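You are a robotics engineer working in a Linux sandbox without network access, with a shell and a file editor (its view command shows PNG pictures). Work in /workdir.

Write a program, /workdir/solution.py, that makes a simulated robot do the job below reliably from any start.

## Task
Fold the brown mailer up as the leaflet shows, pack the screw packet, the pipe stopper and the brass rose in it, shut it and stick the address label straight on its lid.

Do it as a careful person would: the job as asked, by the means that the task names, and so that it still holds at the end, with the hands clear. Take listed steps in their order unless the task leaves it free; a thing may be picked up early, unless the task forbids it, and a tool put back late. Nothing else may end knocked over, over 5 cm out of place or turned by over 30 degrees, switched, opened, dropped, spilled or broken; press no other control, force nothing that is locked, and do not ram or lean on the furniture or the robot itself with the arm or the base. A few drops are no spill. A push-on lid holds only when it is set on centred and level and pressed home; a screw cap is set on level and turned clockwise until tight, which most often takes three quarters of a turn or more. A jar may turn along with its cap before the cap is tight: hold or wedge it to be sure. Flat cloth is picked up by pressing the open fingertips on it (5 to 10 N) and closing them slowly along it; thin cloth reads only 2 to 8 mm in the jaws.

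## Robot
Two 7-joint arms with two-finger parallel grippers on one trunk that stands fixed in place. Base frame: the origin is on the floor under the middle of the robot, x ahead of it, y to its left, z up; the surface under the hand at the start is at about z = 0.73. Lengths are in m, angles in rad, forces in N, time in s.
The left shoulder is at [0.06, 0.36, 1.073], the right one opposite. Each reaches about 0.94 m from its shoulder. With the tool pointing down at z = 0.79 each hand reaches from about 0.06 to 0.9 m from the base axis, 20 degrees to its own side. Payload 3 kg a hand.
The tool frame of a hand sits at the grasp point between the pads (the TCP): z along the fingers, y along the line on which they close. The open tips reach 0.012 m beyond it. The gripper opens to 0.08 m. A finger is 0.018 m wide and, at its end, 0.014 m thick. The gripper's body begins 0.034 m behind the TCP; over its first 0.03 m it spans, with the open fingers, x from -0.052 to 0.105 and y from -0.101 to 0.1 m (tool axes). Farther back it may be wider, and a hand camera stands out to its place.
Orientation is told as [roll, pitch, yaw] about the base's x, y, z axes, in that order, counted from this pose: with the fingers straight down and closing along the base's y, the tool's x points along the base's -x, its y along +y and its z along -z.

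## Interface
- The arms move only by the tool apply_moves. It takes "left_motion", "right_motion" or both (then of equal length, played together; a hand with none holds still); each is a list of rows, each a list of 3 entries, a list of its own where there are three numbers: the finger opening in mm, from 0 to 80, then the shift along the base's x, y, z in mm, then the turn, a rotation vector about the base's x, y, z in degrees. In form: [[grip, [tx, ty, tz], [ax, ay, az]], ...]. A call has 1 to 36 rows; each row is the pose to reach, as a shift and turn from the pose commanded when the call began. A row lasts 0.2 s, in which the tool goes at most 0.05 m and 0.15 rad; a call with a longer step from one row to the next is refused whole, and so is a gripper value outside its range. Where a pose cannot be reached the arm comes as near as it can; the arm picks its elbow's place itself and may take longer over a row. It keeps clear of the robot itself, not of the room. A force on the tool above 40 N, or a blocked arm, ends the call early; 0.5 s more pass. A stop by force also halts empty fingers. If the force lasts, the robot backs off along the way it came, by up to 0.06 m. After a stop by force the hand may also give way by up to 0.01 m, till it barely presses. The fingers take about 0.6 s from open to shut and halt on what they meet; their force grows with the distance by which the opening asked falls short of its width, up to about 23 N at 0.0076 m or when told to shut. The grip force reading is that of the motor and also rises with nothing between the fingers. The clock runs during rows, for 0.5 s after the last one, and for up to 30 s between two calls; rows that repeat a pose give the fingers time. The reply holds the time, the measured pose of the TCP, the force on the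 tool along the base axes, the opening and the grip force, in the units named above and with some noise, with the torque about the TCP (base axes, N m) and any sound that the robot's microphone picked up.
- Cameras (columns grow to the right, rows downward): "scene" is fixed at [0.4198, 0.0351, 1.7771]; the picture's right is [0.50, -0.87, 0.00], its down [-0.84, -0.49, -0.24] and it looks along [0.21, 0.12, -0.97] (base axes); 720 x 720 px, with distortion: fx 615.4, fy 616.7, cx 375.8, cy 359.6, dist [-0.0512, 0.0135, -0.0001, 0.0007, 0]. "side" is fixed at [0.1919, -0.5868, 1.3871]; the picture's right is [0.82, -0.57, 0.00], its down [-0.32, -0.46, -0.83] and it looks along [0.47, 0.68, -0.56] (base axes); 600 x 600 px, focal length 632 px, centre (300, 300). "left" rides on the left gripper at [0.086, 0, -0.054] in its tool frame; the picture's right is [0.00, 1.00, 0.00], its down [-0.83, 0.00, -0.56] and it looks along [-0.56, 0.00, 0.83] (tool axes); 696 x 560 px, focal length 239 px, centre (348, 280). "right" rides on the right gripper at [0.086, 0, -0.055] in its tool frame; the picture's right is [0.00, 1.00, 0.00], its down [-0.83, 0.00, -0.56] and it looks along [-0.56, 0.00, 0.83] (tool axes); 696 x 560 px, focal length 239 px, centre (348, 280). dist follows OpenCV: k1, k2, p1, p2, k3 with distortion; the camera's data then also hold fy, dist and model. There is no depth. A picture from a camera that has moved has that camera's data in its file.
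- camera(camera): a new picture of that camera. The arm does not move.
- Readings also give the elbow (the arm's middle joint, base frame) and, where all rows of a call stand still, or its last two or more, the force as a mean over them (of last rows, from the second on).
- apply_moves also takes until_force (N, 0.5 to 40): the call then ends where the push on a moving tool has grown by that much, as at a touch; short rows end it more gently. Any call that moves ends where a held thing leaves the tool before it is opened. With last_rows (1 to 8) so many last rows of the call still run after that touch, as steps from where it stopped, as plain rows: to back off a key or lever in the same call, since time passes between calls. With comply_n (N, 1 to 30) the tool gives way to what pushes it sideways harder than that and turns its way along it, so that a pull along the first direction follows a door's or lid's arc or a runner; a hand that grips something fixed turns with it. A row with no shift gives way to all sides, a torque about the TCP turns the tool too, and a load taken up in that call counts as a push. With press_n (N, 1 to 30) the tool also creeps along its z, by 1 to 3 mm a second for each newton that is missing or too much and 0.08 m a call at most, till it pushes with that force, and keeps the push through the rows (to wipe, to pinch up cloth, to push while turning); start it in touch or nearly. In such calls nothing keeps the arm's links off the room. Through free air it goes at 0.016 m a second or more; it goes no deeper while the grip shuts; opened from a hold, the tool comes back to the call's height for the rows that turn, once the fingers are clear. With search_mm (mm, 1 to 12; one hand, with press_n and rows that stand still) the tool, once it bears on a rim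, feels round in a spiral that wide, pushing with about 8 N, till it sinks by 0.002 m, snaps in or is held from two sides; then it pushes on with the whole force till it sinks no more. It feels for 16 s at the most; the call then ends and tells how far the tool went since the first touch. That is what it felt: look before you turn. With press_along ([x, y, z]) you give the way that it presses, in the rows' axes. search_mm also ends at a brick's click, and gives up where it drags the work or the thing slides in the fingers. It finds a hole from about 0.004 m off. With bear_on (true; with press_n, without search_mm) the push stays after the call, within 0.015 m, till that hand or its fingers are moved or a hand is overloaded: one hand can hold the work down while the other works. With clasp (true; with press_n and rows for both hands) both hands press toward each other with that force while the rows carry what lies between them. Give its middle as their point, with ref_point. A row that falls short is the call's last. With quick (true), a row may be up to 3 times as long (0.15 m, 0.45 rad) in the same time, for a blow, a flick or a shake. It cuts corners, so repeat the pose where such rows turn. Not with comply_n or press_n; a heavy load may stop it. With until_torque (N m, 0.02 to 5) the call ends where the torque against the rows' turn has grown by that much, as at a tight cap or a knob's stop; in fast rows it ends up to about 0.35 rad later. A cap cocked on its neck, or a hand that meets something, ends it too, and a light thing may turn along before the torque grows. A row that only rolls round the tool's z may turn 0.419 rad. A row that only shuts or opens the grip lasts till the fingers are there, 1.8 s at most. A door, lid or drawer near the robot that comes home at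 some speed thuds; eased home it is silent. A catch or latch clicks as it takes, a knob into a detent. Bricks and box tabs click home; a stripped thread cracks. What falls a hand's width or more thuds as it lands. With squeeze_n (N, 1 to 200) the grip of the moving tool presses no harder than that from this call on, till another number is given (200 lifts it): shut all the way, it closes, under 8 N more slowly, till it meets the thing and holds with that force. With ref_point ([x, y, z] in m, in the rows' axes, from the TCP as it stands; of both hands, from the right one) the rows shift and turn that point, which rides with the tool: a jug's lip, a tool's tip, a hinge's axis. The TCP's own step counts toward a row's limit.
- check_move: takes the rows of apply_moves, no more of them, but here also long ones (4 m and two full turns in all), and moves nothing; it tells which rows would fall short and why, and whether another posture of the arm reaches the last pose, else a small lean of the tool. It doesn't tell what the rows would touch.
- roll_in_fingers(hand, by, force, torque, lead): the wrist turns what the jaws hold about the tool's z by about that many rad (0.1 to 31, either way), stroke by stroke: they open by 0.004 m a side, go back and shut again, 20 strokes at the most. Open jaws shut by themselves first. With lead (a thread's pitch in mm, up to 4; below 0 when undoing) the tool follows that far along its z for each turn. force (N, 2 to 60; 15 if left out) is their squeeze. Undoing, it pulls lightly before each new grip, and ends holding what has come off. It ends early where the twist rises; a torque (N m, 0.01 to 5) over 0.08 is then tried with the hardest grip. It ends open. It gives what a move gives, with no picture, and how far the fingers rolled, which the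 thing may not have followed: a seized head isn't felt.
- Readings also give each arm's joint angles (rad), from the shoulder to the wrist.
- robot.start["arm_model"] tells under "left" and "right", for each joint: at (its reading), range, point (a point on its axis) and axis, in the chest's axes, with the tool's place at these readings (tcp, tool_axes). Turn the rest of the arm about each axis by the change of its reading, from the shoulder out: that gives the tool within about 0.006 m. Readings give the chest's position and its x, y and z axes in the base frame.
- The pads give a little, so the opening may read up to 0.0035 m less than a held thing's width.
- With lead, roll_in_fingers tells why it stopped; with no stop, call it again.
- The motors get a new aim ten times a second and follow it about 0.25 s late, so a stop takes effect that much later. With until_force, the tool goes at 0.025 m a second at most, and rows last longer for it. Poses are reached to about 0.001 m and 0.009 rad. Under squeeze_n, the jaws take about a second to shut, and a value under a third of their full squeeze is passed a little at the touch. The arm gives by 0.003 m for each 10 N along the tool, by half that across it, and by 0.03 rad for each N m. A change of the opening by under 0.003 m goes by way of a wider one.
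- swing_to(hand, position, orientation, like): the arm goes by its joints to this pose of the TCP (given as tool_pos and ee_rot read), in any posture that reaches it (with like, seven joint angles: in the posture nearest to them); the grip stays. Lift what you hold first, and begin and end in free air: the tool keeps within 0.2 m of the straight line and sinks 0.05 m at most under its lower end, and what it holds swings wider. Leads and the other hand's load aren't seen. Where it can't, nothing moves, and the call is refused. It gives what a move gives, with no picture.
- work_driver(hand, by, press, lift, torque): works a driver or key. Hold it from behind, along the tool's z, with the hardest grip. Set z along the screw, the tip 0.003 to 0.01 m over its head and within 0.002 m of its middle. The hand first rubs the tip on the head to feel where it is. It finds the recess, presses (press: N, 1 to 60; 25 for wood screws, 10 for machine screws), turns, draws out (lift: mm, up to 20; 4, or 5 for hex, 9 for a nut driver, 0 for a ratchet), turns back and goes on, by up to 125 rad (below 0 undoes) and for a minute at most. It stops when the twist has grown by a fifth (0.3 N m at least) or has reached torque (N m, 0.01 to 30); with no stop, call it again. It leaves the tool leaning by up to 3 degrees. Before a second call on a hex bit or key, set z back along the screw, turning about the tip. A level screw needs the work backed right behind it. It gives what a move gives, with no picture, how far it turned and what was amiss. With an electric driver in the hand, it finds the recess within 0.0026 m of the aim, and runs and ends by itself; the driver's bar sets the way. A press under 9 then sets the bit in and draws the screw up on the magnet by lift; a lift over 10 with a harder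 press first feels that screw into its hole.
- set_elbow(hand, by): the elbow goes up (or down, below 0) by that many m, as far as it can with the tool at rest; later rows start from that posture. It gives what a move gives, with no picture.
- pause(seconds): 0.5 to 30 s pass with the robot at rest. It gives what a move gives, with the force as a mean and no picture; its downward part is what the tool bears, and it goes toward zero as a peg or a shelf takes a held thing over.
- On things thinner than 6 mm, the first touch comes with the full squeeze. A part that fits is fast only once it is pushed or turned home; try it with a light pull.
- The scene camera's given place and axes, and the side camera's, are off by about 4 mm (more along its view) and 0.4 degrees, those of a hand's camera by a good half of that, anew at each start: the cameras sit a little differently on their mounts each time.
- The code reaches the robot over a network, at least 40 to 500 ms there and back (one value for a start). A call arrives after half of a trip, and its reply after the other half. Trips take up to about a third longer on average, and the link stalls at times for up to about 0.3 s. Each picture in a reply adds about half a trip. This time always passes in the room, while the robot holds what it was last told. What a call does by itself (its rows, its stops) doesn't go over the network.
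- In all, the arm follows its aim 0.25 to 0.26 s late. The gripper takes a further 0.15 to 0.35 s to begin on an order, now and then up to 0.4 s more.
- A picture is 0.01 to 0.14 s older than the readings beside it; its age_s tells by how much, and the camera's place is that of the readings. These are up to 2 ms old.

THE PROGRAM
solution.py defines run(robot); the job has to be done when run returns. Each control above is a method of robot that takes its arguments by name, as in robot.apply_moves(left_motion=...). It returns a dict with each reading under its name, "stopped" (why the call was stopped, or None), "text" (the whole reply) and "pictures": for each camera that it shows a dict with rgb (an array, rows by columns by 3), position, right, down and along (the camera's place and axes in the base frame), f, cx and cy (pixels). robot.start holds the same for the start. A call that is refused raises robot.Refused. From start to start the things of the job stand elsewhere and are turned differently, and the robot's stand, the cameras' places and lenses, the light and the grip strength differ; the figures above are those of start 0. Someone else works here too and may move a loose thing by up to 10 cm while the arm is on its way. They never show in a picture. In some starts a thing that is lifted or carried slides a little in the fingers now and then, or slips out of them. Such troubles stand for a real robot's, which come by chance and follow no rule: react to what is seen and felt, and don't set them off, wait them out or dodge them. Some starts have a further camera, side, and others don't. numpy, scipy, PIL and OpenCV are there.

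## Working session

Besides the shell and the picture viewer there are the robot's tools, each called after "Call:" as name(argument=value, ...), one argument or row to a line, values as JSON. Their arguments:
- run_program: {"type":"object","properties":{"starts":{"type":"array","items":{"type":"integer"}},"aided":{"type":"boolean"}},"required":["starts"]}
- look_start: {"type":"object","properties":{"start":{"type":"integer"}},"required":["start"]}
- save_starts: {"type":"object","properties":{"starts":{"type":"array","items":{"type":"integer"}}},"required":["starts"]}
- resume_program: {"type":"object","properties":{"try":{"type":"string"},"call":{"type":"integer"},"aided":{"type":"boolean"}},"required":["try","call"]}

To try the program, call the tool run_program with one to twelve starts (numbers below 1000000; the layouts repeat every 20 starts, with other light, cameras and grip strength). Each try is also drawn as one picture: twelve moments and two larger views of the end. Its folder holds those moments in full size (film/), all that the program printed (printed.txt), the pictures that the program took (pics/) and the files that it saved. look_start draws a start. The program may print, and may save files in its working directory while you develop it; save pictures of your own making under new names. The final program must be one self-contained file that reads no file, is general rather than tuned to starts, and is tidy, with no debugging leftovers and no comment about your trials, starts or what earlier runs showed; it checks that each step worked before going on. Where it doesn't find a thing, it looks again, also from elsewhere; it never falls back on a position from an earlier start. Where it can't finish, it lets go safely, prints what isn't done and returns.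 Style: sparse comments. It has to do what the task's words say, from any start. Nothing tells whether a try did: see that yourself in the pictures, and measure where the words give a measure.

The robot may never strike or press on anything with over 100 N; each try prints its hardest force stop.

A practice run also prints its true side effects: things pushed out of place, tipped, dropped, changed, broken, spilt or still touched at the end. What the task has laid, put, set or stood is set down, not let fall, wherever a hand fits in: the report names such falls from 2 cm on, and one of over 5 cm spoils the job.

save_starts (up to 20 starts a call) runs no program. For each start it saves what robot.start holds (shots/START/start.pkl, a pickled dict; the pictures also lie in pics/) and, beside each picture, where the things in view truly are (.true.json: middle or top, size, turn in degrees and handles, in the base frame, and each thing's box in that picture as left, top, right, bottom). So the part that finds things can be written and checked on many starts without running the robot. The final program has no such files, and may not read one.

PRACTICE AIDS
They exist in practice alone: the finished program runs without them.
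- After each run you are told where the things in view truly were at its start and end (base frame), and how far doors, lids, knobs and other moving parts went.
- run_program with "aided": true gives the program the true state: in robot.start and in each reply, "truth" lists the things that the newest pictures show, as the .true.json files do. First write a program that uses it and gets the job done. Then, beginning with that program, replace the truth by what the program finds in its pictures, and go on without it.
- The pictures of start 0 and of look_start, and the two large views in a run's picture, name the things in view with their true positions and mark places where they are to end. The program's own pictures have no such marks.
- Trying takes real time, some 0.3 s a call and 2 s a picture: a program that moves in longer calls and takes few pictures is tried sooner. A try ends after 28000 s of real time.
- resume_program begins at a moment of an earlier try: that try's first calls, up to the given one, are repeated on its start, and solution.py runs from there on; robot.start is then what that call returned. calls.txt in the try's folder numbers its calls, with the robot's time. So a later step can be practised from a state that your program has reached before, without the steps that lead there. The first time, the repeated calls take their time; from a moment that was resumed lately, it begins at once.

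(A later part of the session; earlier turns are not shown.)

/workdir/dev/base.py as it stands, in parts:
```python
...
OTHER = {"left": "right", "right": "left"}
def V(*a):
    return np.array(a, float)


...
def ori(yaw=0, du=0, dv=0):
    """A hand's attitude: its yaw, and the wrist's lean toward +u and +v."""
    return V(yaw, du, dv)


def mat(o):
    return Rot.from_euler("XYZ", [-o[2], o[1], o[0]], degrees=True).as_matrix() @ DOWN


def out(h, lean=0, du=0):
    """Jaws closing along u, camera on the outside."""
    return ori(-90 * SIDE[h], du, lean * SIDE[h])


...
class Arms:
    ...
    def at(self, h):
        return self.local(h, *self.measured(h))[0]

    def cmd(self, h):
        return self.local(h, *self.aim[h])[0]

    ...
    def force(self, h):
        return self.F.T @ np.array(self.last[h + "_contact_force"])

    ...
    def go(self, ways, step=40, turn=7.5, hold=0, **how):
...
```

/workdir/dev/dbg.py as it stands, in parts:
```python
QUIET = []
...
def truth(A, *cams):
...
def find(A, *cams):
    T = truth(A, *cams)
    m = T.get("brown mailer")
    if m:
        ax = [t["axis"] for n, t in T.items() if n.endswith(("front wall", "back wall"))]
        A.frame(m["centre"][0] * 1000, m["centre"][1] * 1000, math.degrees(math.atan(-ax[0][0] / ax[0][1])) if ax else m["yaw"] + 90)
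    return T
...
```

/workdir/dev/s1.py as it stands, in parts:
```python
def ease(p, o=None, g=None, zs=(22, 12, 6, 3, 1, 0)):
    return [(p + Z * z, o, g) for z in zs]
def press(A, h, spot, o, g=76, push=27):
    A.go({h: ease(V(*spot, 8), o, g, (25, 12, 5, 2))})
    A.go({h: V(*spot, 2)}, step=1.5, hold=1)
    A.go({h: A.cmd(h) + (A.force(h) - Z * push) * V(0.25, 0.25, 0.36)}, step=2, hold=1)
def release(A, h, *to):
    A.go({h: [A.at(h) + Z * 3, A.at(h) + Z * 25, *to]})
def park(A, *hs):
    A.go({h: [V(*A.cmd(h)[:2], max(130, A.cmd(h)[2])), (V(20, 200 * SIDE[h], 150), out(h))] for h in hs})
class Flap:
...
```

```bash
cd /workdir; ls; cat dev/base.py; cat dev/dbg.py; cat dev/mk.sh dev/p.sh
```

```text
__pycache__
dev
pics
runs
shots
solution.py
start0
import math
import numpy as np, cv2
from scipy.spatial.transform import Rotation as Rot

X, Y, Z = np.eye(3)
DOWN = np.diag([-1.0, 1.0, -1.0])
TIP = 12.0
HANDS = ("left", "right")
SIDE = {"left": 1, "right": -1}
OTHER = {"left": "right", "right": "left"}


def V(*a):
    return np.array(a, float)


def cs(deg):
    return math.cos(math.radians(deg)), math.sin(math.radians(deg))


def rot(axis, deg):
    return Rot.from_rotvec(np.asarray(axis, float) * math.radians(deg)).as_matrix()


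def ori(yaw=0, du=0, dv=0):
    """A hand's attitude: its yaw, and the wrist's lean toward +u and +v."""
    return V(yaw, du, dv)


def mat(o):
    return Rot.from_euler("XYZ", [-o[2], o[1], o[0]], degrees=True).as_matrix() @ DOWN


def out(h, lean=0, du=0):
    """Jaws closing along u, camera on the outside."""
    return ori(-90 * SIDE[h], du, lean * SIDE[h])


class Trouble(Exception):
    pass


class Arms:
    """Moves the fingertips in the mailer's frame (mm): u toward the lid, v left, z up from the board."""

    def __init__(self, robot):
        self.robot, self.last = robot, robot.start
        self.O, self.F = V(0, 0, 742), np.eye(3)
        self.aim, self.yaw, self.grip = {}, {}, {}
        for h in HANDS:
            self.aim[h] = self.measured(h)
            self.sync(h)
            self.grip[h] = min(80.0, self.width(h))

    def frame(self, x, y, yaw):
        self.O, self.F = V(x, y, self.O[2]), rot(Z, yaw)

    def measured(self, h):
        R = Rot.from_euler("xyz", self.last[h + "_ee_rot"]).as_matrix() @ DOWN
        return 1000 * np.array(self.last[h + "_tool_pos"]), R

    def local(self, h, p, R):
        a = Rot.from_matrix(self.F.T @ R @ DOWN).as_euler("XYZ", degrees=True)
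        yaw = a[2] + 360 * round((self.yaw[h] - a[2]) / 360)
        return self.F.T @ (p + R[:, 2] * TIP - self.O), ori(yaw, a[1], -a[0])

    def at(self, h):
        return self.local(h, *self.measured(h))[0]

    def cmd(self, h):
        return self.local(h, *self.aim[h])[0]

    def attitude(self, h):
        return self.local(h, *self.aim[h])[1]

    def force(self, h):
        return self.F.T @ np.array(self.last[h + "_contact_force"])

    def width(self, h):
        return 1000 * self.last[h + "_gripper_width"]

    def sync(self, h):
        """Takes the aim from the readings, allowing for the arm's give."""
        p, R = self.measured(h)
        f, z = np.array(self.last[h + "_contact_force"]), R[:, 2]
        if Rot.from_matrix(R @ self.aim[h][1].T).magnitude() < 0.04:
            R = self.aim[h][1]
        self.aim[h] = p - 0.15 * (f + z * (f @ z)), R
        q = self.last[h + "_joint angles"]
        self.yaw[h] = -SIDE[h] * math.degrees(q[0] + q[2] - q[6])

    def rows(self, ways, step, turn):
        """Cuts waypoints (place[, attitude[, opening]]; None keeps a value) into rows."""
        now = {h: (*self.local(h, *self.aim[h]), self.grip[h]) for h in ways}
        rows = {h: [] for h in ways}
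        for k in range(max(map(len, ways.values()))):
            to, n = {}, 1
            for h, way in ways.items():
                w = way[k] if k < len(way) else ()
                w = (w if isinstance(w, tuple) else (w,)) + (None,) * 3
                to[h] = [a if b is None else b for a, b in zip(now[h], w)]
                angle = np.linalg.norm(to[h][1] - now[h][1])
                n = max(n, math.ceil(np.linalg.norm(to[h][0] - now[h][0]) / step - 1e-6), math.ceil(angle / turn - 1e-6))
            for h in ways:
                for t in np.arange(1, n + 1) / n:
                    p, o = (a + (b - a) * t for a, b in zip(now[h][:2], to[h]))
                    R = self.F @ mat(o)
                    rows[h].append((self.O + self.F @ p - R[:, 2] * TIP, R, to[h][2], o[0]))
            now = to
        return rows

    def go(self, ways, step=40, turn=7.5, hold=0, **how):
        rows = self.rows({h: w if isinstance(w, list) else [w] for h, w in ways.items()}, step, turn)
        for r in rows.values():
            r += [r[-1]] * hold
        if "press_along" in how:
            how["press_along"] = (self.F @ how["press_along"]).tolist()
        for k in range(0, len(r), 36):
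            motion = {}
            for h in rows:
                p0, R0 = self.aim[h]
                motion[h + "_motion"] = [[float(g), (p - p0).tolist(), Rot.from_matrix(R @ R0.T).as_rotvec(degrees=True).tolist()]
                                         for p, R, g, _ in rows[h][k:k + 36]]
            self.last = self.robot.apply_moves(**motion, **how)
            for h in rows:
                p, R, self.grip[h], self.yaw[h] = rows[h][k:k + 36][-1]
                self.aim[h] = p, R
            stop = self.last["stopped"]
            for h in HANDS if stop else rows if "press_n" in how else ():
                self.sync(h)
            if stop and "until_force" in how and "changed by" in stop:
                return True
            if stop or any(np.linalg.norm(self.measured(h)[0] - self.aim[h][0]) > 22 for h in rows):
                raise Trouble(stop or "a pose was out of reach")
        return False
QUIET = []
def show(A, tag, *hs):
    if QUIET: return
    s = f"{tag} t={A.last['clock']:.0f}"
    for h in hs or HANDS:
        s += f" | {h[0]} {np.round(A.at(h),1).tolist()} d {np.round(A.cmd(h) - A.at(h)).astype(int).tolist()} F {np.round(A.force(h),1).tolist()} w {A.width(h):.0f}"
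    if A.last["stopped"]: s += " STOP " + str(A.last["stopped"])[11:90]
    extra = [l[:150] for l in A.last["text"].split("\n") if not l.startswith(("clock", "left_", "right_", "chest", "left joints", "right joints", "stop"))]
    print(s.replace(", ", ","), *extra)
KNOWN = {}
def truth(A, *cams):
    T = {}
    for c in cams:
        for t in A.robot.camera(camera=c).get("truth", []): T[t["name"]] = t
    s = ""
    for n, t in sorted(T.items()):
        k = "".join(w[0] for w in n.split()[2:])
        if "now" in t and abs(t["now"] - KNOWN.get(k, 0)) > 1.5: s += f" {k}={t['now']:.0f}"; KNOWN[k] = round(t["now"])
    m = T.get("brown mailer")
    if m: s += f" box {np.round(A.F.T @ (np.array(m['centre']) * 1000 - A.O)).astype(int).tolist()} y{m['yaw']+90:.0f} t{m['tilt']}"
    if not QUIET: print("   T:" + s.replace(", ", ","))
    return T
def find(A, *cams):
    T = truth(A, *cams)
    m = T.get("brown mailer")
    if m:
        ax = [t["axis"] for n, t in T.items() if n.endswith(("front wall", "back wall"))]
        A.frame(m["centre"][0] * 1000, m["centre"][1] * 1000, math.degrees(math.atan(-ax[0][0] / ax[0][1])) if ax else m["yaw"] + 90)
    return T
def run(robot):
    A = Arms(robot)
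    try: main(A)
    except Trouble as e:
        QUIET.clear(); print(KNOWN)
        print("TROUBLE", str(e)[:200]); show(A, "ABORT"); truth(A, "side", "scene")
#!/bin/bash
cd /workdir; cat dev/base.py dev/dbg.py dev/s1.py "$@" > solution.py; python3 -m py_compile solution.py
#!/bin/bash
d=$(ls -d /workdir/runs/* | tail -1); echo $d; sed -E 's/ [a-z]+=-?0\b//g' $d/printed.txt | cut -c1-${1:-220}
```

```bash
cd /workdir; cat dev/s1.py; cat dev/model.py dev/hh.py dev/ik.py
```

```text
def ease(p, o=None, g=None, zs=(22, 12, 6, 3, 1, 0)):
    return [(p + Z * z, o, g) for z in zs]
def press(A, h, spot, o, g=76, push=27):
    A.go({h: ease(V(*spot, 8), o, g, (25, 12, 5, 2))})
    A.go({h: V(*spot, 2)}, step=1.5, hold=1)
    A.go({h: A.cmd(h) + (A.force(h) - Z * push) * V(0.25, 0.25, 0.36)}, step=2, hold=1)
def release(A, h, *to):
    A.go({h: [A.at(h) + Z * 3, A.at(h) + Z * 25, *to]})
def park(A, *hs):
    A.go({h: [V(*A.cmd(h)[:2], max(130, A.cmd(h)[2])), (V(20, 200 * SIDE[h], 150), out(h))] for h in hs})
class Flap:
    def __init__(self, hinge, n, length, half):
        self.H, self.n, self.L, self.half = V(*hinge, 0), V(*n, 0), length, half
    def tip(self, a, lap=12):
        c, s = cs(a)
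        if a <= 90: return self.H + self.n * (self.L * c + 1.5 * s + self.half) + Z * (1.5 + self.L * s - lap)
        r = self.L - 12
        return self.H + self.n * (r * c + 1.5 * s + self.half) + Z * (1.5 + r * s - 1.5 * c)
def pry(A, h, f, o, top=34, N=9):
    R = mat(o)
    low = 9 * abs(R[2, 0]) + 14 * abs(R[2, 1])
    p = f.H + f.n * (f.L + f.half + 2.5) + Z * low
    def seat():
        for _ in range(6):
            z = A.at(h)[2] - low
            if z < 1.55: break
            A.go({h: A.cmd(h) - Z * min(0.7, (z - 1.1) * 0.6)}, step=0.35, hold=1)
        return z
    A.go({h: ease(p + Z * 1.8, o, 0)}, hold=1)
    z = seat()
    A.go({h: [A.cmd(h)] * 5}, press_n=3, press_along=-f.n); z1, r1 = A.at(h)[2] - low, (A.at(h) - f.H) @ f.n - f.L - f.half
    z2 = seat()
    p = A.cmd(h)
    way = [p + f.L * (f.n * (c - 1) + Z * s) for c, s in (cs(top * k) for k in (.02, .06, .11, .18, .27, .38, .5, .62, .73, .83, .92, 1))]
    A.go({h: [p] * 7 + way}, press_n=N, press_along=-f.n)
    print(f"pry {z:.1f} {z1:.1f} r{r1:.1f} {z2:.1f} F{A.force(h) @ f.n:.0f}")
def raise_flap(A, name, h, f, o, spot, oh, to, oend=None):
    k = OTHER[h]
    A.go({h: (f.H + f.n * (f.L + f.half + 3) + Z * 90, o, 0), k: (V(*spot, 90), oh, 76)})
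    press(A, k, spot, oh)
    for _ in range(4):
        pry(A, h, f, o); truth(A, h)
        p = f.H + f.n * (f.L + f.half + 4)
        A.go({h: [p + Z * 35, p + Z * 20]}, step=20, hold=1); T = find(A, h)
        if T["brown mailer " + name]["now"] > 4: break
    A.go({h: ease(p + Z * 3.5, zs=(8, 4, 1.5, 0))})
    A.go({h: [f.tip(12, 10)] * 5 + [f.tip(a, 10) for a in range(15, 58, 3)]}, press_n=5, press_along=-f.n)
    A.go({h: [(f.tip(a), oend if a > 90 else None) for a in range(65, to + 1, 5)]}, step=6, hold=1); show(A, "top", h); truth(A, h)
    A.go({h: [f.tip(a) for a in range(to - 10, 40, -15)] + [f.tip(30) + f.n * 6 + Z * 60]}, step=15)
    release(A, k, V(*spot, 90)); find(A, h)
def front(A):
    raise_flap(A, "front wall", "right", Flap((-51.4, -28), (-1, 0), 59, 14), out("right", 8), (58, 50), out("left", 17), 80)
def tuck(A):
    A.go({"right": (V(285, -120, 130), ori(0))})
    raise_flap(A, "tuck flap", "right", Flap((210, -42), (1, 0), 52.5, 9), ori(0), (86, 62), out("left", 17), 170, ori(-35))
def wing(A, h):
    s = SIDE[h]
    park(A, "left", "right")
    f = Flap((171, 77 * s), (0, s), 51, 9)
    if s < 0: raise_flap(A, "right lid wing", h, f, ori(-90), (78, 72), out("left", 20), 160, ori(-100))
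    else: raise_flap(A, "left lid wing", h, f, ori(-90), (78, -36), out("right", 10), 160)
def wall(fb, a, r, lean, v=-26):
    c, s = cs(a)
    return V(fb * (51.4 + r * c + 1.5 * s + 9 * cs(lean)[0]), v, 1.5 + r * s - 1.5 * c - 9 * cs(lean)[1]), ori(0, fb * lean), 0
def back(A):
    def G(a):
        return V(51.4 + (158.6 + min(1, a / 20)) * cs(a)[0], -26, 1.5 + 159.6 * cs(a)[1]) + V(cs(-a / 5)[1], 0, cs(a / 5)[0]) * 14, out("right", 8, -a / 5)
    A.go({"left": (V(3, 172, 90), out("left", 15))})
    press(A, "left", (3, 172), out("left", 15), 70, 25)
    o = out("right", 8)
    A.go({"right": [(V(210, -26, 90), o, 64)] + ease(V(210, -26, 15.5)) + [(*G(0), 40), (None, o, 0)]}, hold=4); show(A, "pinch", "right")
    A.go({"right": [G(a) for a in range(4, 101, 4)]}, hold=1); show(A, "up"); truth(A, "left", "side")
    A.go({"right": [G(a) for a in range(92, 55, -9)] + [(None, None, 80)]}, hold=3)
    A.go({"right": [A.cmd("right") + Z * 40, (V(205, -26, 185), ori(0), 0), V(205, -26, 95)]}); truth(A, "right", "side")
    f = Flap((51.4, -26), (1, 0), 158.6, 9)
    A.go({"right": [f.tip(a, 16) for a in range(42, 91, 4)] + [wall(1, 90 + 35 * t, 142 - 22 * t, 30 * t) for t in np.linspace(0, 1, 8)]}, step=15, hold=1); show(A, "125", "right"); truth(A, "right", "side")
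    A.go({"right": [wall(1, 130, 44, 30)]}, step=8, hold=1); show(A, "130", "right"); truth(A, "right", "side")
    for a in (140, 147, 152): A.go({"right": [wall(1, a, 44, 30)]}, step=2, hold=1); show(A, f"{a}"); truth(A, "right", "side")
    A.go({"right": [wall(1, 135, 48, 30), wall(1, 125, 120, 30), wall(1, 100, 140, 10), wall(1, 70, 150, 0), (V(130, -26, 200), ori(0))]}, step=15); find(A, "right", "side")
    A.go({"right": [V(-120, -26, 200), (V(-120, -26, 25), ori(0))]})
    f = Flap((-51.4, -26), (-1, 0), 59, 9)
    A.go({"right": [f.tip(a) for a in range(30, 91, 5)] + [wall(-1, a, 46, (a - 90) / 3) for a in range(100, 141, 10)]}, step=10, hold=1); show(A, "f140", "right"); truth(A, "right")
    for a in (147, 153): A.go({"right": [wall(-1, a, 46, 17)]}, step=2, hold=1); show(A, f"f{a}", "right"); truth(A, "right")
    A.go({"right": [f.tip(a) for a in (140, 120, 100, 80)] + [(V(-90, -26, 130), ori(0))]}, step=15); release(A, "left", V(3, 172, 130)); find(A, "right", "side")
EAR_WAY = {-1: ((0, 45, 75, 110), (-45, -45, -30, 0), (-18, -14, -12, -15), (0, 14, 8, 0), (10, 12, 26, 26)),
           1: ((0, 45, 80, 120), (-135, -125, -70, -28), (18, 12, -12, -28), (10, 20, 26, 20), (11, 13, 28, 31))}
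def ear_pose(s, fb, e, off=0):
    c, n = cs(e)
    D, P = V(-fb * n, s * c, 0), V(-fb * c, -s * n, 0)
    yaw, du, dv, z = (np.interp(e, EAR_WAY[fb][0], k) for k in EAR_WAY[fb][1:])
    o = ori(yaw * s, du, dv * s)
    x, y = mat(o)[:, 0], mat(o)[:, 1]
    corner = 9 * x * math.tanh(5 * x @ P) + 14 * y * math.tanh(5 * y @ P)
    return V(fb * 53, 85 * s, z) + (37 - corner @ D) * D - (1.5 + off + 9 * abs(x @ P) + 14 * abs(y @ P)) * P, o, 0
def ear(A, h, fb, to=160):
    s = SIDE[h]
    p, o, _ = ear_pose(s, fb, -15, 8)
    A.go({h: [(V(0, 170 * s, 130), o, 0), V(*p[:2], 120) + V(0, 30 * s, 0), p + V(0, 15 * s, 40), p]})
    for es in (range(-10, 41, 5), range(45, 101, 5), range(105, to + 1, 5)):
        A.go({h: [ear_pose(s, fb, e) for e in es]}, step=10, hold=1); show(A, "ear", h); truth(A, h, "scene", OTHER[h])
    A.go({h: [ear_pose(s, fb, e) for e in range(to - 15, 69, -15)] + [V(0, 150 * s, 80), (V(0, 170 * s, 130), ori(0))]}, step=20); truth(A, h)
def ears(A, h):
    k, spot = OTHER[h], (0, -162 * SIDE[h])
    A.go({k: (V(*spot, 130), out(k, 12), 70), h: (V(-20, 170 * SIDE[h], 130), ori(0), 0)})
    press(A, k, spot, out(k, 12), 70, 27); show(A, 'hold', k)
    ear(A, h, -1); ear(A, h, 1)
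    release(A, k, V(*spot, 130)); find(A, h)
def jaw(s, v, z, g, lean=0):
    c, n = cs(lean)
    return V(-15, s * (v - g / 2 * c), z + g / 2 * n), ori(0, -12, s * lean), g
def side(A, h, done):
    s, k = SIDE[h], OTHER[h]
    f, o = Flap((-22, 150.6 * s), (0, s), 58.9, 14), ori(0)
    oh = ori(65 * s, 0, -18 * s)
    A.go({h: (f.H + f.n * 77 + Z * 110, o, 0), k: (V(-10, -130 * s, 130), oh, 0) if done else (V(-5, -168 * s, 130), out(k, 12), 70)})
    if done:
        A.go({k: ease(V(-16, -79 * s, 69))}); A.go({k: V(-16, -79 * s, 63)}, step=1.5, hold=1)
        A.go({k: A.cmd(k) + (A.force(k) - Z * 22) * V(0.25, 0.25, 0.36)}, step=2, hold=1); show(A, "hold", k)
    else: press(A, k, (-5, -168 * s), out(k, 12), 70, 25)
    for _ in range(4):
        pry(A, h, f, o); truth(A, h)
        ok = A.force(h) @ f.n > 2.5
        p = f.H + f.n * (f.L + f.half + 4)
        A.go({h: [p + Z * 35, p + Z * 20]}, step=20, hold=1); truth(A, h)
        if ok: break
    A.go({h: ease(p + Z * 2.2, zs=(8, 4, 1.5, 0))}, hold=1)
    p = A.cmd(h) - f.n * 3
    A.go({h: [p] * 5 + [p + f.L * (f.n * (cs(a)[0] - 1) + Z * (cs(a)[1] - 0.06)) for a in range(5, 57, 3)]}, press_n=5, press_along=-f.n); show(A, "s2", h); truth(A, h)
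    A.go({h: [(f.tip(a) + V(19 * min(1, (a - 60) / 60), 0, 5 * max(0, a - 90) / 85), ori(0, -8 * min(1, (a - 60) / 60))) for a in range(65, 176, 5)]}, step=6, hold=1); show(A, "flat", h); truth(A, h)
    o = ori(0, -8)
    A.go({h: [f.tip(a) + X * 19 for a in range(160, 79, -20)] + [V(-5, 180 * s, 80), (V(-5, 151 * s, 80), o, 60)]}, step=15); find(A, h)
    G = lambda b: V(-5, s * (88.2 + 59 * cs(b)[0] + 3.8 * (1 - b / 90)), 32 + 59 * cs(b)[1] + b / 50)
    A.go({h: [G(0), (None, None, 0)]}, step=15, hold=3); show(A, "pinch", h)
    A.go({h: [G(b) for b in range(5, 86, 5)]}, hold=1); show(A, "lift", h); truth(A, h, "side")
    A.go({h: [G(b) for b in range(75, 44, -10)] + [jaw(s, 136, 74, g) for g in range(10, 81, 10)]}, hold=2); truth(A, h, "side")
    A.go({h: [jaw(s, 137, 45, 80), jaw(s, 133, 27, 80)]}, step=6, hold=1); show(A, "down", h); truth(A, h, "side")
    A.go({h: [jaw(s, 91, 27, 80)]}, step=5, hold=1); show(A, "in", h); truth(A, h, "side")
    A.go({h: [jaw(s, 91, 48, 80, 25), jaw(s, 91, 48, 70, 25), jaw(s, 91, 48, 62, 25)]}, step=5, hold=2); show(A, "tilt", h); truth(A, h, "side")
    A.go({h: [jaw(s, 91, z, g, l) for z, g, l in ((44, 62, 23), (38, 60, 20), (32, 56, 15), (28, 50, 10), (25, 43, 5))]}, step=4, hold=1); show(A, "half", h); truth(A, h, "side")
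    A.go({h: [jaw(s, 91, 24, g) for g in (37, 31, 25, 19, 13)]}, step=4, hold=2); show(A, "near", h); truth(A, h, "side")
    A.go({h: (V(-15, 85 * s, 24), None, 0)}, hold=3); show(A, "shut", h); truth(A, h, "side")
    A.go({h: (None, None, 30)}, hold=2); A.go({h: [V(-25, 85 * s, 70), V(-20, 170 * s, 130)]})
    release(A, k, V(-20, -170 * s, 130)); find(A, h, "side")
def main(A):
    find(A, "scene")
    QUIET.append(1)
    front(A); park(A, "left", "right"); tuck(A); wing(A, "right"); wing(A, "left"); park(A, "left", "right"); find(A, "scene", "side")
    QUIET.pop(); print(KNOWN)
    back(A)
    if KNOWN["bw"] < 60: return
    A.go({"right": V(-90, -190, 140)}); ears(A, "left"); ears(A, "right"); side(A, "left", False); side(A, "right", True); park(A, "left", "right"); find(A, "scene", "side")
import sys, math, numpy as np, cv2
sys.path.insert(0, '/workdir/dev')
from base_old import rot, ori, V, X, Y, Z
def sym(h): return h + [(u, -v) for u, v in h[::-1]]
def mir(P, su, sv): return [(u * su, v * sv) for u, v in P]
EAR = [(54.5, 85), (108, 85), (108, 107), (92, 132), (54.5, 132)]
WING = [(113, 77), (203, 77), (186, 128), (156, 128), (142, 120), (132, 112), (123, 103), (117, 92)]
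PAN = {"floor": (None, None, None, sym([(-51.4, 88.2), (51.4, 88.2)])),
       "front": ("floor", (-51.4, 0), Y, sym([(-110.5, 85), (-51.4, 85)])),
       "back": ("floor", (51.4, 0), -Y, sym([(51.4, 85), (110.3, 85)])),
       "lid": ("back", (110.3, 0), -Y, sym([(110.3, 77), (210, 77)])),
       "tuck": ("lid", (210, 0), -Y, sym([(210, 73), (241, 73), (256, 66), (262.5, 51)]))}
for n, s in (("L", 1), ("R", -1)):
    PAN["fear" + n] = ("front", (0, 85 * s), X * s, mir(EAR, -1, s))
    PAN["bear" + n] = ("back", (0, 85 * s), X * s, mir(EAR, 1, s))
    PAN["wing" + n] = ("lid", (0, 77 * s), X * s, mir(WING, 1, s))
    PAN["outer" + n] = ("floor", (0, 88.2 * s), X * s, mir([(-53, 88.2), (53, 88.2), (53, 147.2), (-53, 147.2)], 1, s))
    PAN["top" + n] = ("outer" + n, (0, 147.2 * s), X * s, mir([(-48.5, 147.2), (48.5, 147.2), (48.5, 154), (-48.5, 154)], 1, s))
    PAN["inner" + n] = ("top" + n, (0, 154 * s), X * s, mir([(-48.5, 154), (48.5, 154), (45.5, 209.5), (-45.5, 209.5)], 1, s))
def frames(a):
    T = {}
    for n, (par, h, ax, P) in PAN.items():
        if par is None: T[n] = (np.eye(3), np.zeros(3)); continue
        R0, t0 = T[par]; R = rot(ax, a.get(n, 0)); h = V(*h, 1.5)
        T[n] = (R0 @ R, t0 + R0 @ (h - R @ h))
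    return T
def fill(P, d=2.5):
    P = np.array(P, np.float32); out = []
    for a, b in zip(P, np.roll(P, -1, 0)):
        out += list(np.linspace(a, b, int(np.linalg.norm(b - a) / 1.5) + 2))
    for u in np.arange(P[:, 0].min(), P[:, 0].max(), d):
        for v in np.arange(P[:, 1].min(), P[:, 1].max(), d):
            if cv2.pointPolygonTest(P, (float(u), float(v)), False) > 0: out.append((u, v))
    return np.c_[np.array(out), np.full(len(out), 1.5)]
PTS = {n: fill(p[3]) for n, p in PAN.items()}
from scipy.spatial import ConvexHull
def hull(*levels):
    return np.array([(x, y, -h) for h, x0, x1, y0, y1 in levels for x in (x0, x1) for y in (y0, y1)], float)
def hand(g):
    H = {}
    for n, s in (("f+", 1), ("f-", -1)):
        H[n + "tip"] = hull((0, -9, 9, s * g / 2, s * (g / 2 + 14)), (20, -9, 9, s * g / 2, s * (g / 2 + 15)))
        H[n + "up"] = hull((16, -9, 9, s * (g / 2 + 2), s * (g / 2 + 14.5)), (46, -10.5, 10.5, s * (g / 2 + 2), s * (g / 2 + 26)))
    H["body"] = np.r_[hull((46, -17, 17, -101, 101), (105, -21, 21, -101, 101)), hull((80, -31, 31, -35, 35), (112, -31, 31, -35, 35))]
    H["block"] = hull((57, -52, -30, -15, 15), (95, -52, -30, -15, 15))
    H["cam"] = hull((54, 75, 113, -15, 15), (92, 75, 113, -15, 15))
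    H["strut"] = hull((70, 80, 95, -6, 6), (115, 25, 40, -6, 6))
    c = np.radians(np.arange(0, 360, 30))
    H["wrist"] = np.array([(r * math.cos(t), r * math.sin(t), -h) for t in c for r, h in ((44, 112), (52, 200), (50, 280))])
    return H
_H = {}
def hulls(g):
    g = round(g)
    if g not in _H: _H[g] = {n: (P, ConvexHull(P).equations) for n, P in hand(g).items()}
    return _H[g]
def check(p, R, g, a, lim=6, extra=None):
    T = frames(a); out = []
    W = {n: PTS[n] @ T[n][0].T + T[n][1] for n in PAN}
    W.update(extra or {})
    for hn, (P, E) in hulls(g).items():
        z = (P @ R.T + p)[:, 2].min()
        if z < lim: out.append((z, hn, "board"))
        for n, Q in W.items():
            d = (((Q - p) @ R) @ E[:, :3].T + E[:, 3]).max(1).min() - 1.5
            if d < lim: out.append((d, hn, n))
    return " ".join(f"{h}/{n}:{d:.1f}" for d, h, n in sorted(out))
def cloud(p, R, g):
    rng = np.random.default_rng(0); out = []
    for P, E in hulls(g).values():
        i = ConvexHull(P).simplices; w = rng.dirichlet([.5] * 3, (len(i), 40))
        out.append(np.einsum('tkw,twd->tkd', w, P[i]).reshape(-1, 3))
    return np.concatenate(out) @ R.T + p
import sys; sys.path.insert(0,'/workdir/dev')
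import model
from model import frames
exec(open('/workdir/dev/base.py').read()); exec(open('/workdir/dev/s1.py').read())
from scipy.spatial import cKDTree
def hh(a,b): return round(cKDTree(model.cloud(a[0],mat(a[1]),a[2])).query(model.cloud(b[0],mat(b[1]),b[2]))[0].min(),1)
def ck(p,o,g,a,lim=3,skip='tip'): return ' '.join(w for w in model.check(p,mat(o),g,a,lim).split() if not (skip and skip in w))
import pickle, numpy as np
from scipy.spatial.transform import Rotation as Rot
M = pickle.load(open('/workdir/shots/8/start.pkl', 'rb'))['arm_model']
CH = np.array([0, 0, 1.073])
def fk(h, q):
    m = M[h]; R, t = np.eye(3), np.zeros(3); A, P = [], []
    for a, p, d in zip(np.array(m['axis']), np.array(m['point']), q - np.array(m['at'])):
        A.append(R @ a); P.append(R @ p + t + CH)
        r = Rot.from_rotvec(a * d).as_matrix(); t = t + R @ (p - r @ p); R = R @ r
    return R @ np.array(m['tcp']) + t + CH, R @ np.array(m['tool_axes']).T, np.array(A), np.array(P)
def ik(h, q, p, R, n=12):
    lo, hi = np.array(M[h]['range']).T
    for _ in range(n):
        p0, R0, A, P = fk(h, q)
        e = np.r_[p - p0, 0.3 * Rot.from_matrix(R @ R0.T).as_rotvec()]
        J = np.r_[np.cross(A, p0 - P).T, 0.3 * A.T]; Ji = J.T @ np.linalg.inv(J @ J.T + 1e-4 * np.eye(6))
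        q = np.clip(q + Ji @ e + 0.02 * (np.eye(7) - Ji @ J) @ (((lo + hi) / 2 - q) / (hi - lo) * 3), lo, hi)
    return q, np.linalg.norm(e)
def follow(h, poses, xy, mat):
    q = np.array(M[h]['at']); out = []
    p0, R0, _, _ = fk(h, q); o0 = np.zeros(3)
    for P in poses:
        R = mat(P[1]); p = (np.array([*xy, 742]) + P[0] - 12 * R[:, 2]) / 1000
        n = int(max(np.linalg.norm(p - p0) / 0.03, np.abs(P[1] - o0).max() / 10)) + 1
        for t in np.arange(1, n + 1) / n: q, e = ik(h, q, p0 + (p - p0) * t, mat(o0 + (P[1] - o0) * t), 6)
        p0, o0 = p, P[1]; out.append((q, e))
    return out
```

```bash
cd /workdir
for r in runs/04[3-7]*; do echo $r; grep -E "^pry" $r/printed.txt | tr '\n' ';'; echo; done; sed -n 1,40p runs/047*/calls.txt | cut -c1-150
```

```text
runs/043_start8

runs/044_start8

runs/045_start8

runs/046_start8
pry 0.4 0.9 r-1.4 0.9 F-0;pry 0.9 1.3 r0.1 1.3 F0;pry 0.3 1.2 r0.4 1.2 F8;pry 0.9 0.7 r-1.9 0.7 F6;pry 1.3 0.9 r-1.4 0.9 F5;
runs/047_start8
pry 1.1 0.7 r-1.6 0.7 F-1;pry 1.5 2.2 r1.2 0.7 F-1;pry 0.7 1.1 r0.5 1.1 F6;pry 0.9 0.7 r-1.3 0.7 F6;pry 1.1 1.0 r-1.4 1.0 F6;
1 0.3 s camera
2 4.0 s apply_moves
3 5.8 s apply_moves
4 8.0 s apply_moves
5 9.8 s apply_moves
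6 12.3 s apply_moves
7 13.8 s apply_moves
8 15.2 s apply_moves
9 17.0 s apply_moves
10 21.7 s apply_moves
11 22.0 s camera
12 23.8 s apply_moves
13 24.1 s camera
14 26.0 s apply_moves
15 30.8 s apply_moves
16 33.0 s apply_moves
17 33.4 s camera
18 35.8 s apply_moves
19 37.5 s apply_moves
20 37.8 s camera
21 40.6 s apply_moves
22 43.9 s apply_moves
23 45.7 s apply_moves
24 47.5 s apply_moves
25 49.7 s apply_moves
26 51.6 s apply_moves
27 54.0 s apply_moves
28 55.6 s apply_moves
29 57.0 s apply_moves
30 58.4 s apply_moves
31 60.2 s apply_moves
32 61.7 s apply_moves
33 66.3 s apply_moves
34 66.7 s camera
35 68.3 s apply_moves
36 68.7 s camera
37 71.1 s apply_moves
38 72.6 s apply_moves
39 74.0 s apply_moves
40 75.9 s apply_moves
```

View /workdir/start0/pics/000_side.png

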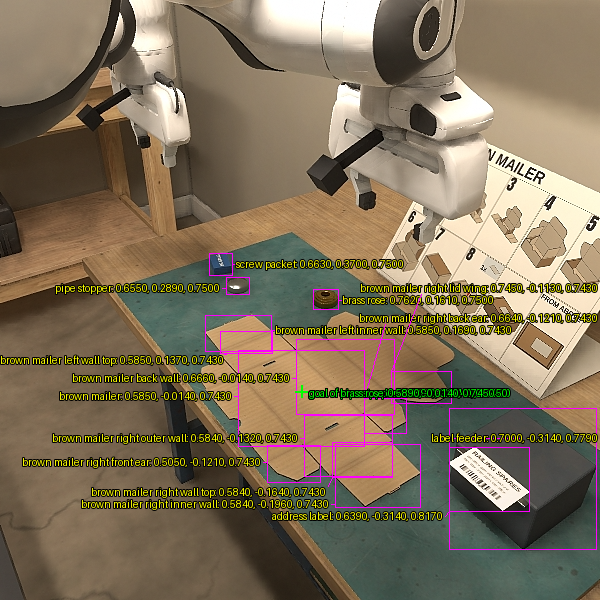

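```bash
cd /workdir; cat > dev/x_pry.py <<'E'
def trial(A, name, h, f, o, kind):
    R = mat(o)
    low = 9 * abs(R[2, 0]) + 14 * abs(R[2, 1])
    p = f.H + f.n * (f.L + f.half + 2.5) + Z * low
    def seat():
        for _ in range(6):
            z = A.at(h)[2] - low
            if z < 1.55: break
            A.go({h: A.cmd(h) - Z * min(0.7, (z - 1.1) * 0.6)}, step=0.35, hold=1)
        return z
    A.go({h: ease(p + Z * 1.8, o, 0)}, hold=1)
    seat()
    A.go({h: [A.cmd(h)] * 5}, press_n=3, press_along=-f.n)
    z = seat()
    p = A.cmd(h)
    arc = lambda aa: [p + f.L * (f.n * (c - 1) + Z * s) for c, s in map(cs, aa)]
    if kind == "A": A.go({h: [p] * 7 + arc((.7, 2, 3.7, 6, 9, 13, 15))}, press_n=9, press_along=-f.n)
    if kind == "B": A.go({h: [p] * 7 + arc((7, 15))}, press_n=9, press_along=-f.n)
    if kind == "C": A.go({h: [p] * 7 + arc((3, 8, 15))}, press_n=15, press_along=-f.n)
    if kind in "DE":
        for _ in range(2): A.go({h: A.cmd(h) - f.n * min(4, (12 - A.force(h) @ f.n) * 0.3)}, step=1.5, hold=1)
        z = seat(); p = A.cmd(h)
        A.go({h: arc((7, 15) if kind == "D" else (1, 3, 6, 9, 12, 15))}, hold=1)
    F, zt = A.force(h) @ f.n, A.at(h)[2]
    T = truth(A, h)
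    q = f.H + f.n * (f.L + f.half + 4)
    A.go({h: [q + Z * 20, q + Z * 30]}, step=20, hold=1); T2 = find(A, h)
    print(f"{kind} z{z:.1f} F{F:.0f} a{T['brown mailer ' + name]['now']:.0f}/{T2['brown mailer ' + name]['now']:.0f}", end="; ")
def series(A, name, h, f, o, spot, oh):
    k = OTHER[h]
    A.go({h: (f.H + f.n * (f.L + f.half + 3) + Z * 90, o, 0), k: (V(*spot, 90), oh, 76)})
    print("\n" + name)
    for kinds in ("BDAEC", "CEADB"):
        press(A, k, spot, oh)
        for kind in kinds: trial(A, name, h, f, o, kind)
        release(A, k, V(*spot, 60)); print()
def main(A):
    QUIET.append(1)
    find(A, "scene")
    series(A, "front wall", "right", Flap((-51.4, -28), (-1, 0), 59, 14), out("right", 8), (58, 50), out("left", 17))
    park(A, "left", "right"); A.go({"right": (V(285, -120, 130), ori(0))})
    series(A, "tuck flap", "right", Flap((210, -36), (1, 0), 52.5, 9), ori(0), (86, 62), out("left", 17))
    park(A, "left", "right")
    series(A, "left inner wall", "left", Flap((-25, 150.6), (0, 1), 58.9, 14), ori(0), (-5, -168), out("right", 12))
E
dev/mk.sh dev/x_pry.py
```

```text
(no output)
```

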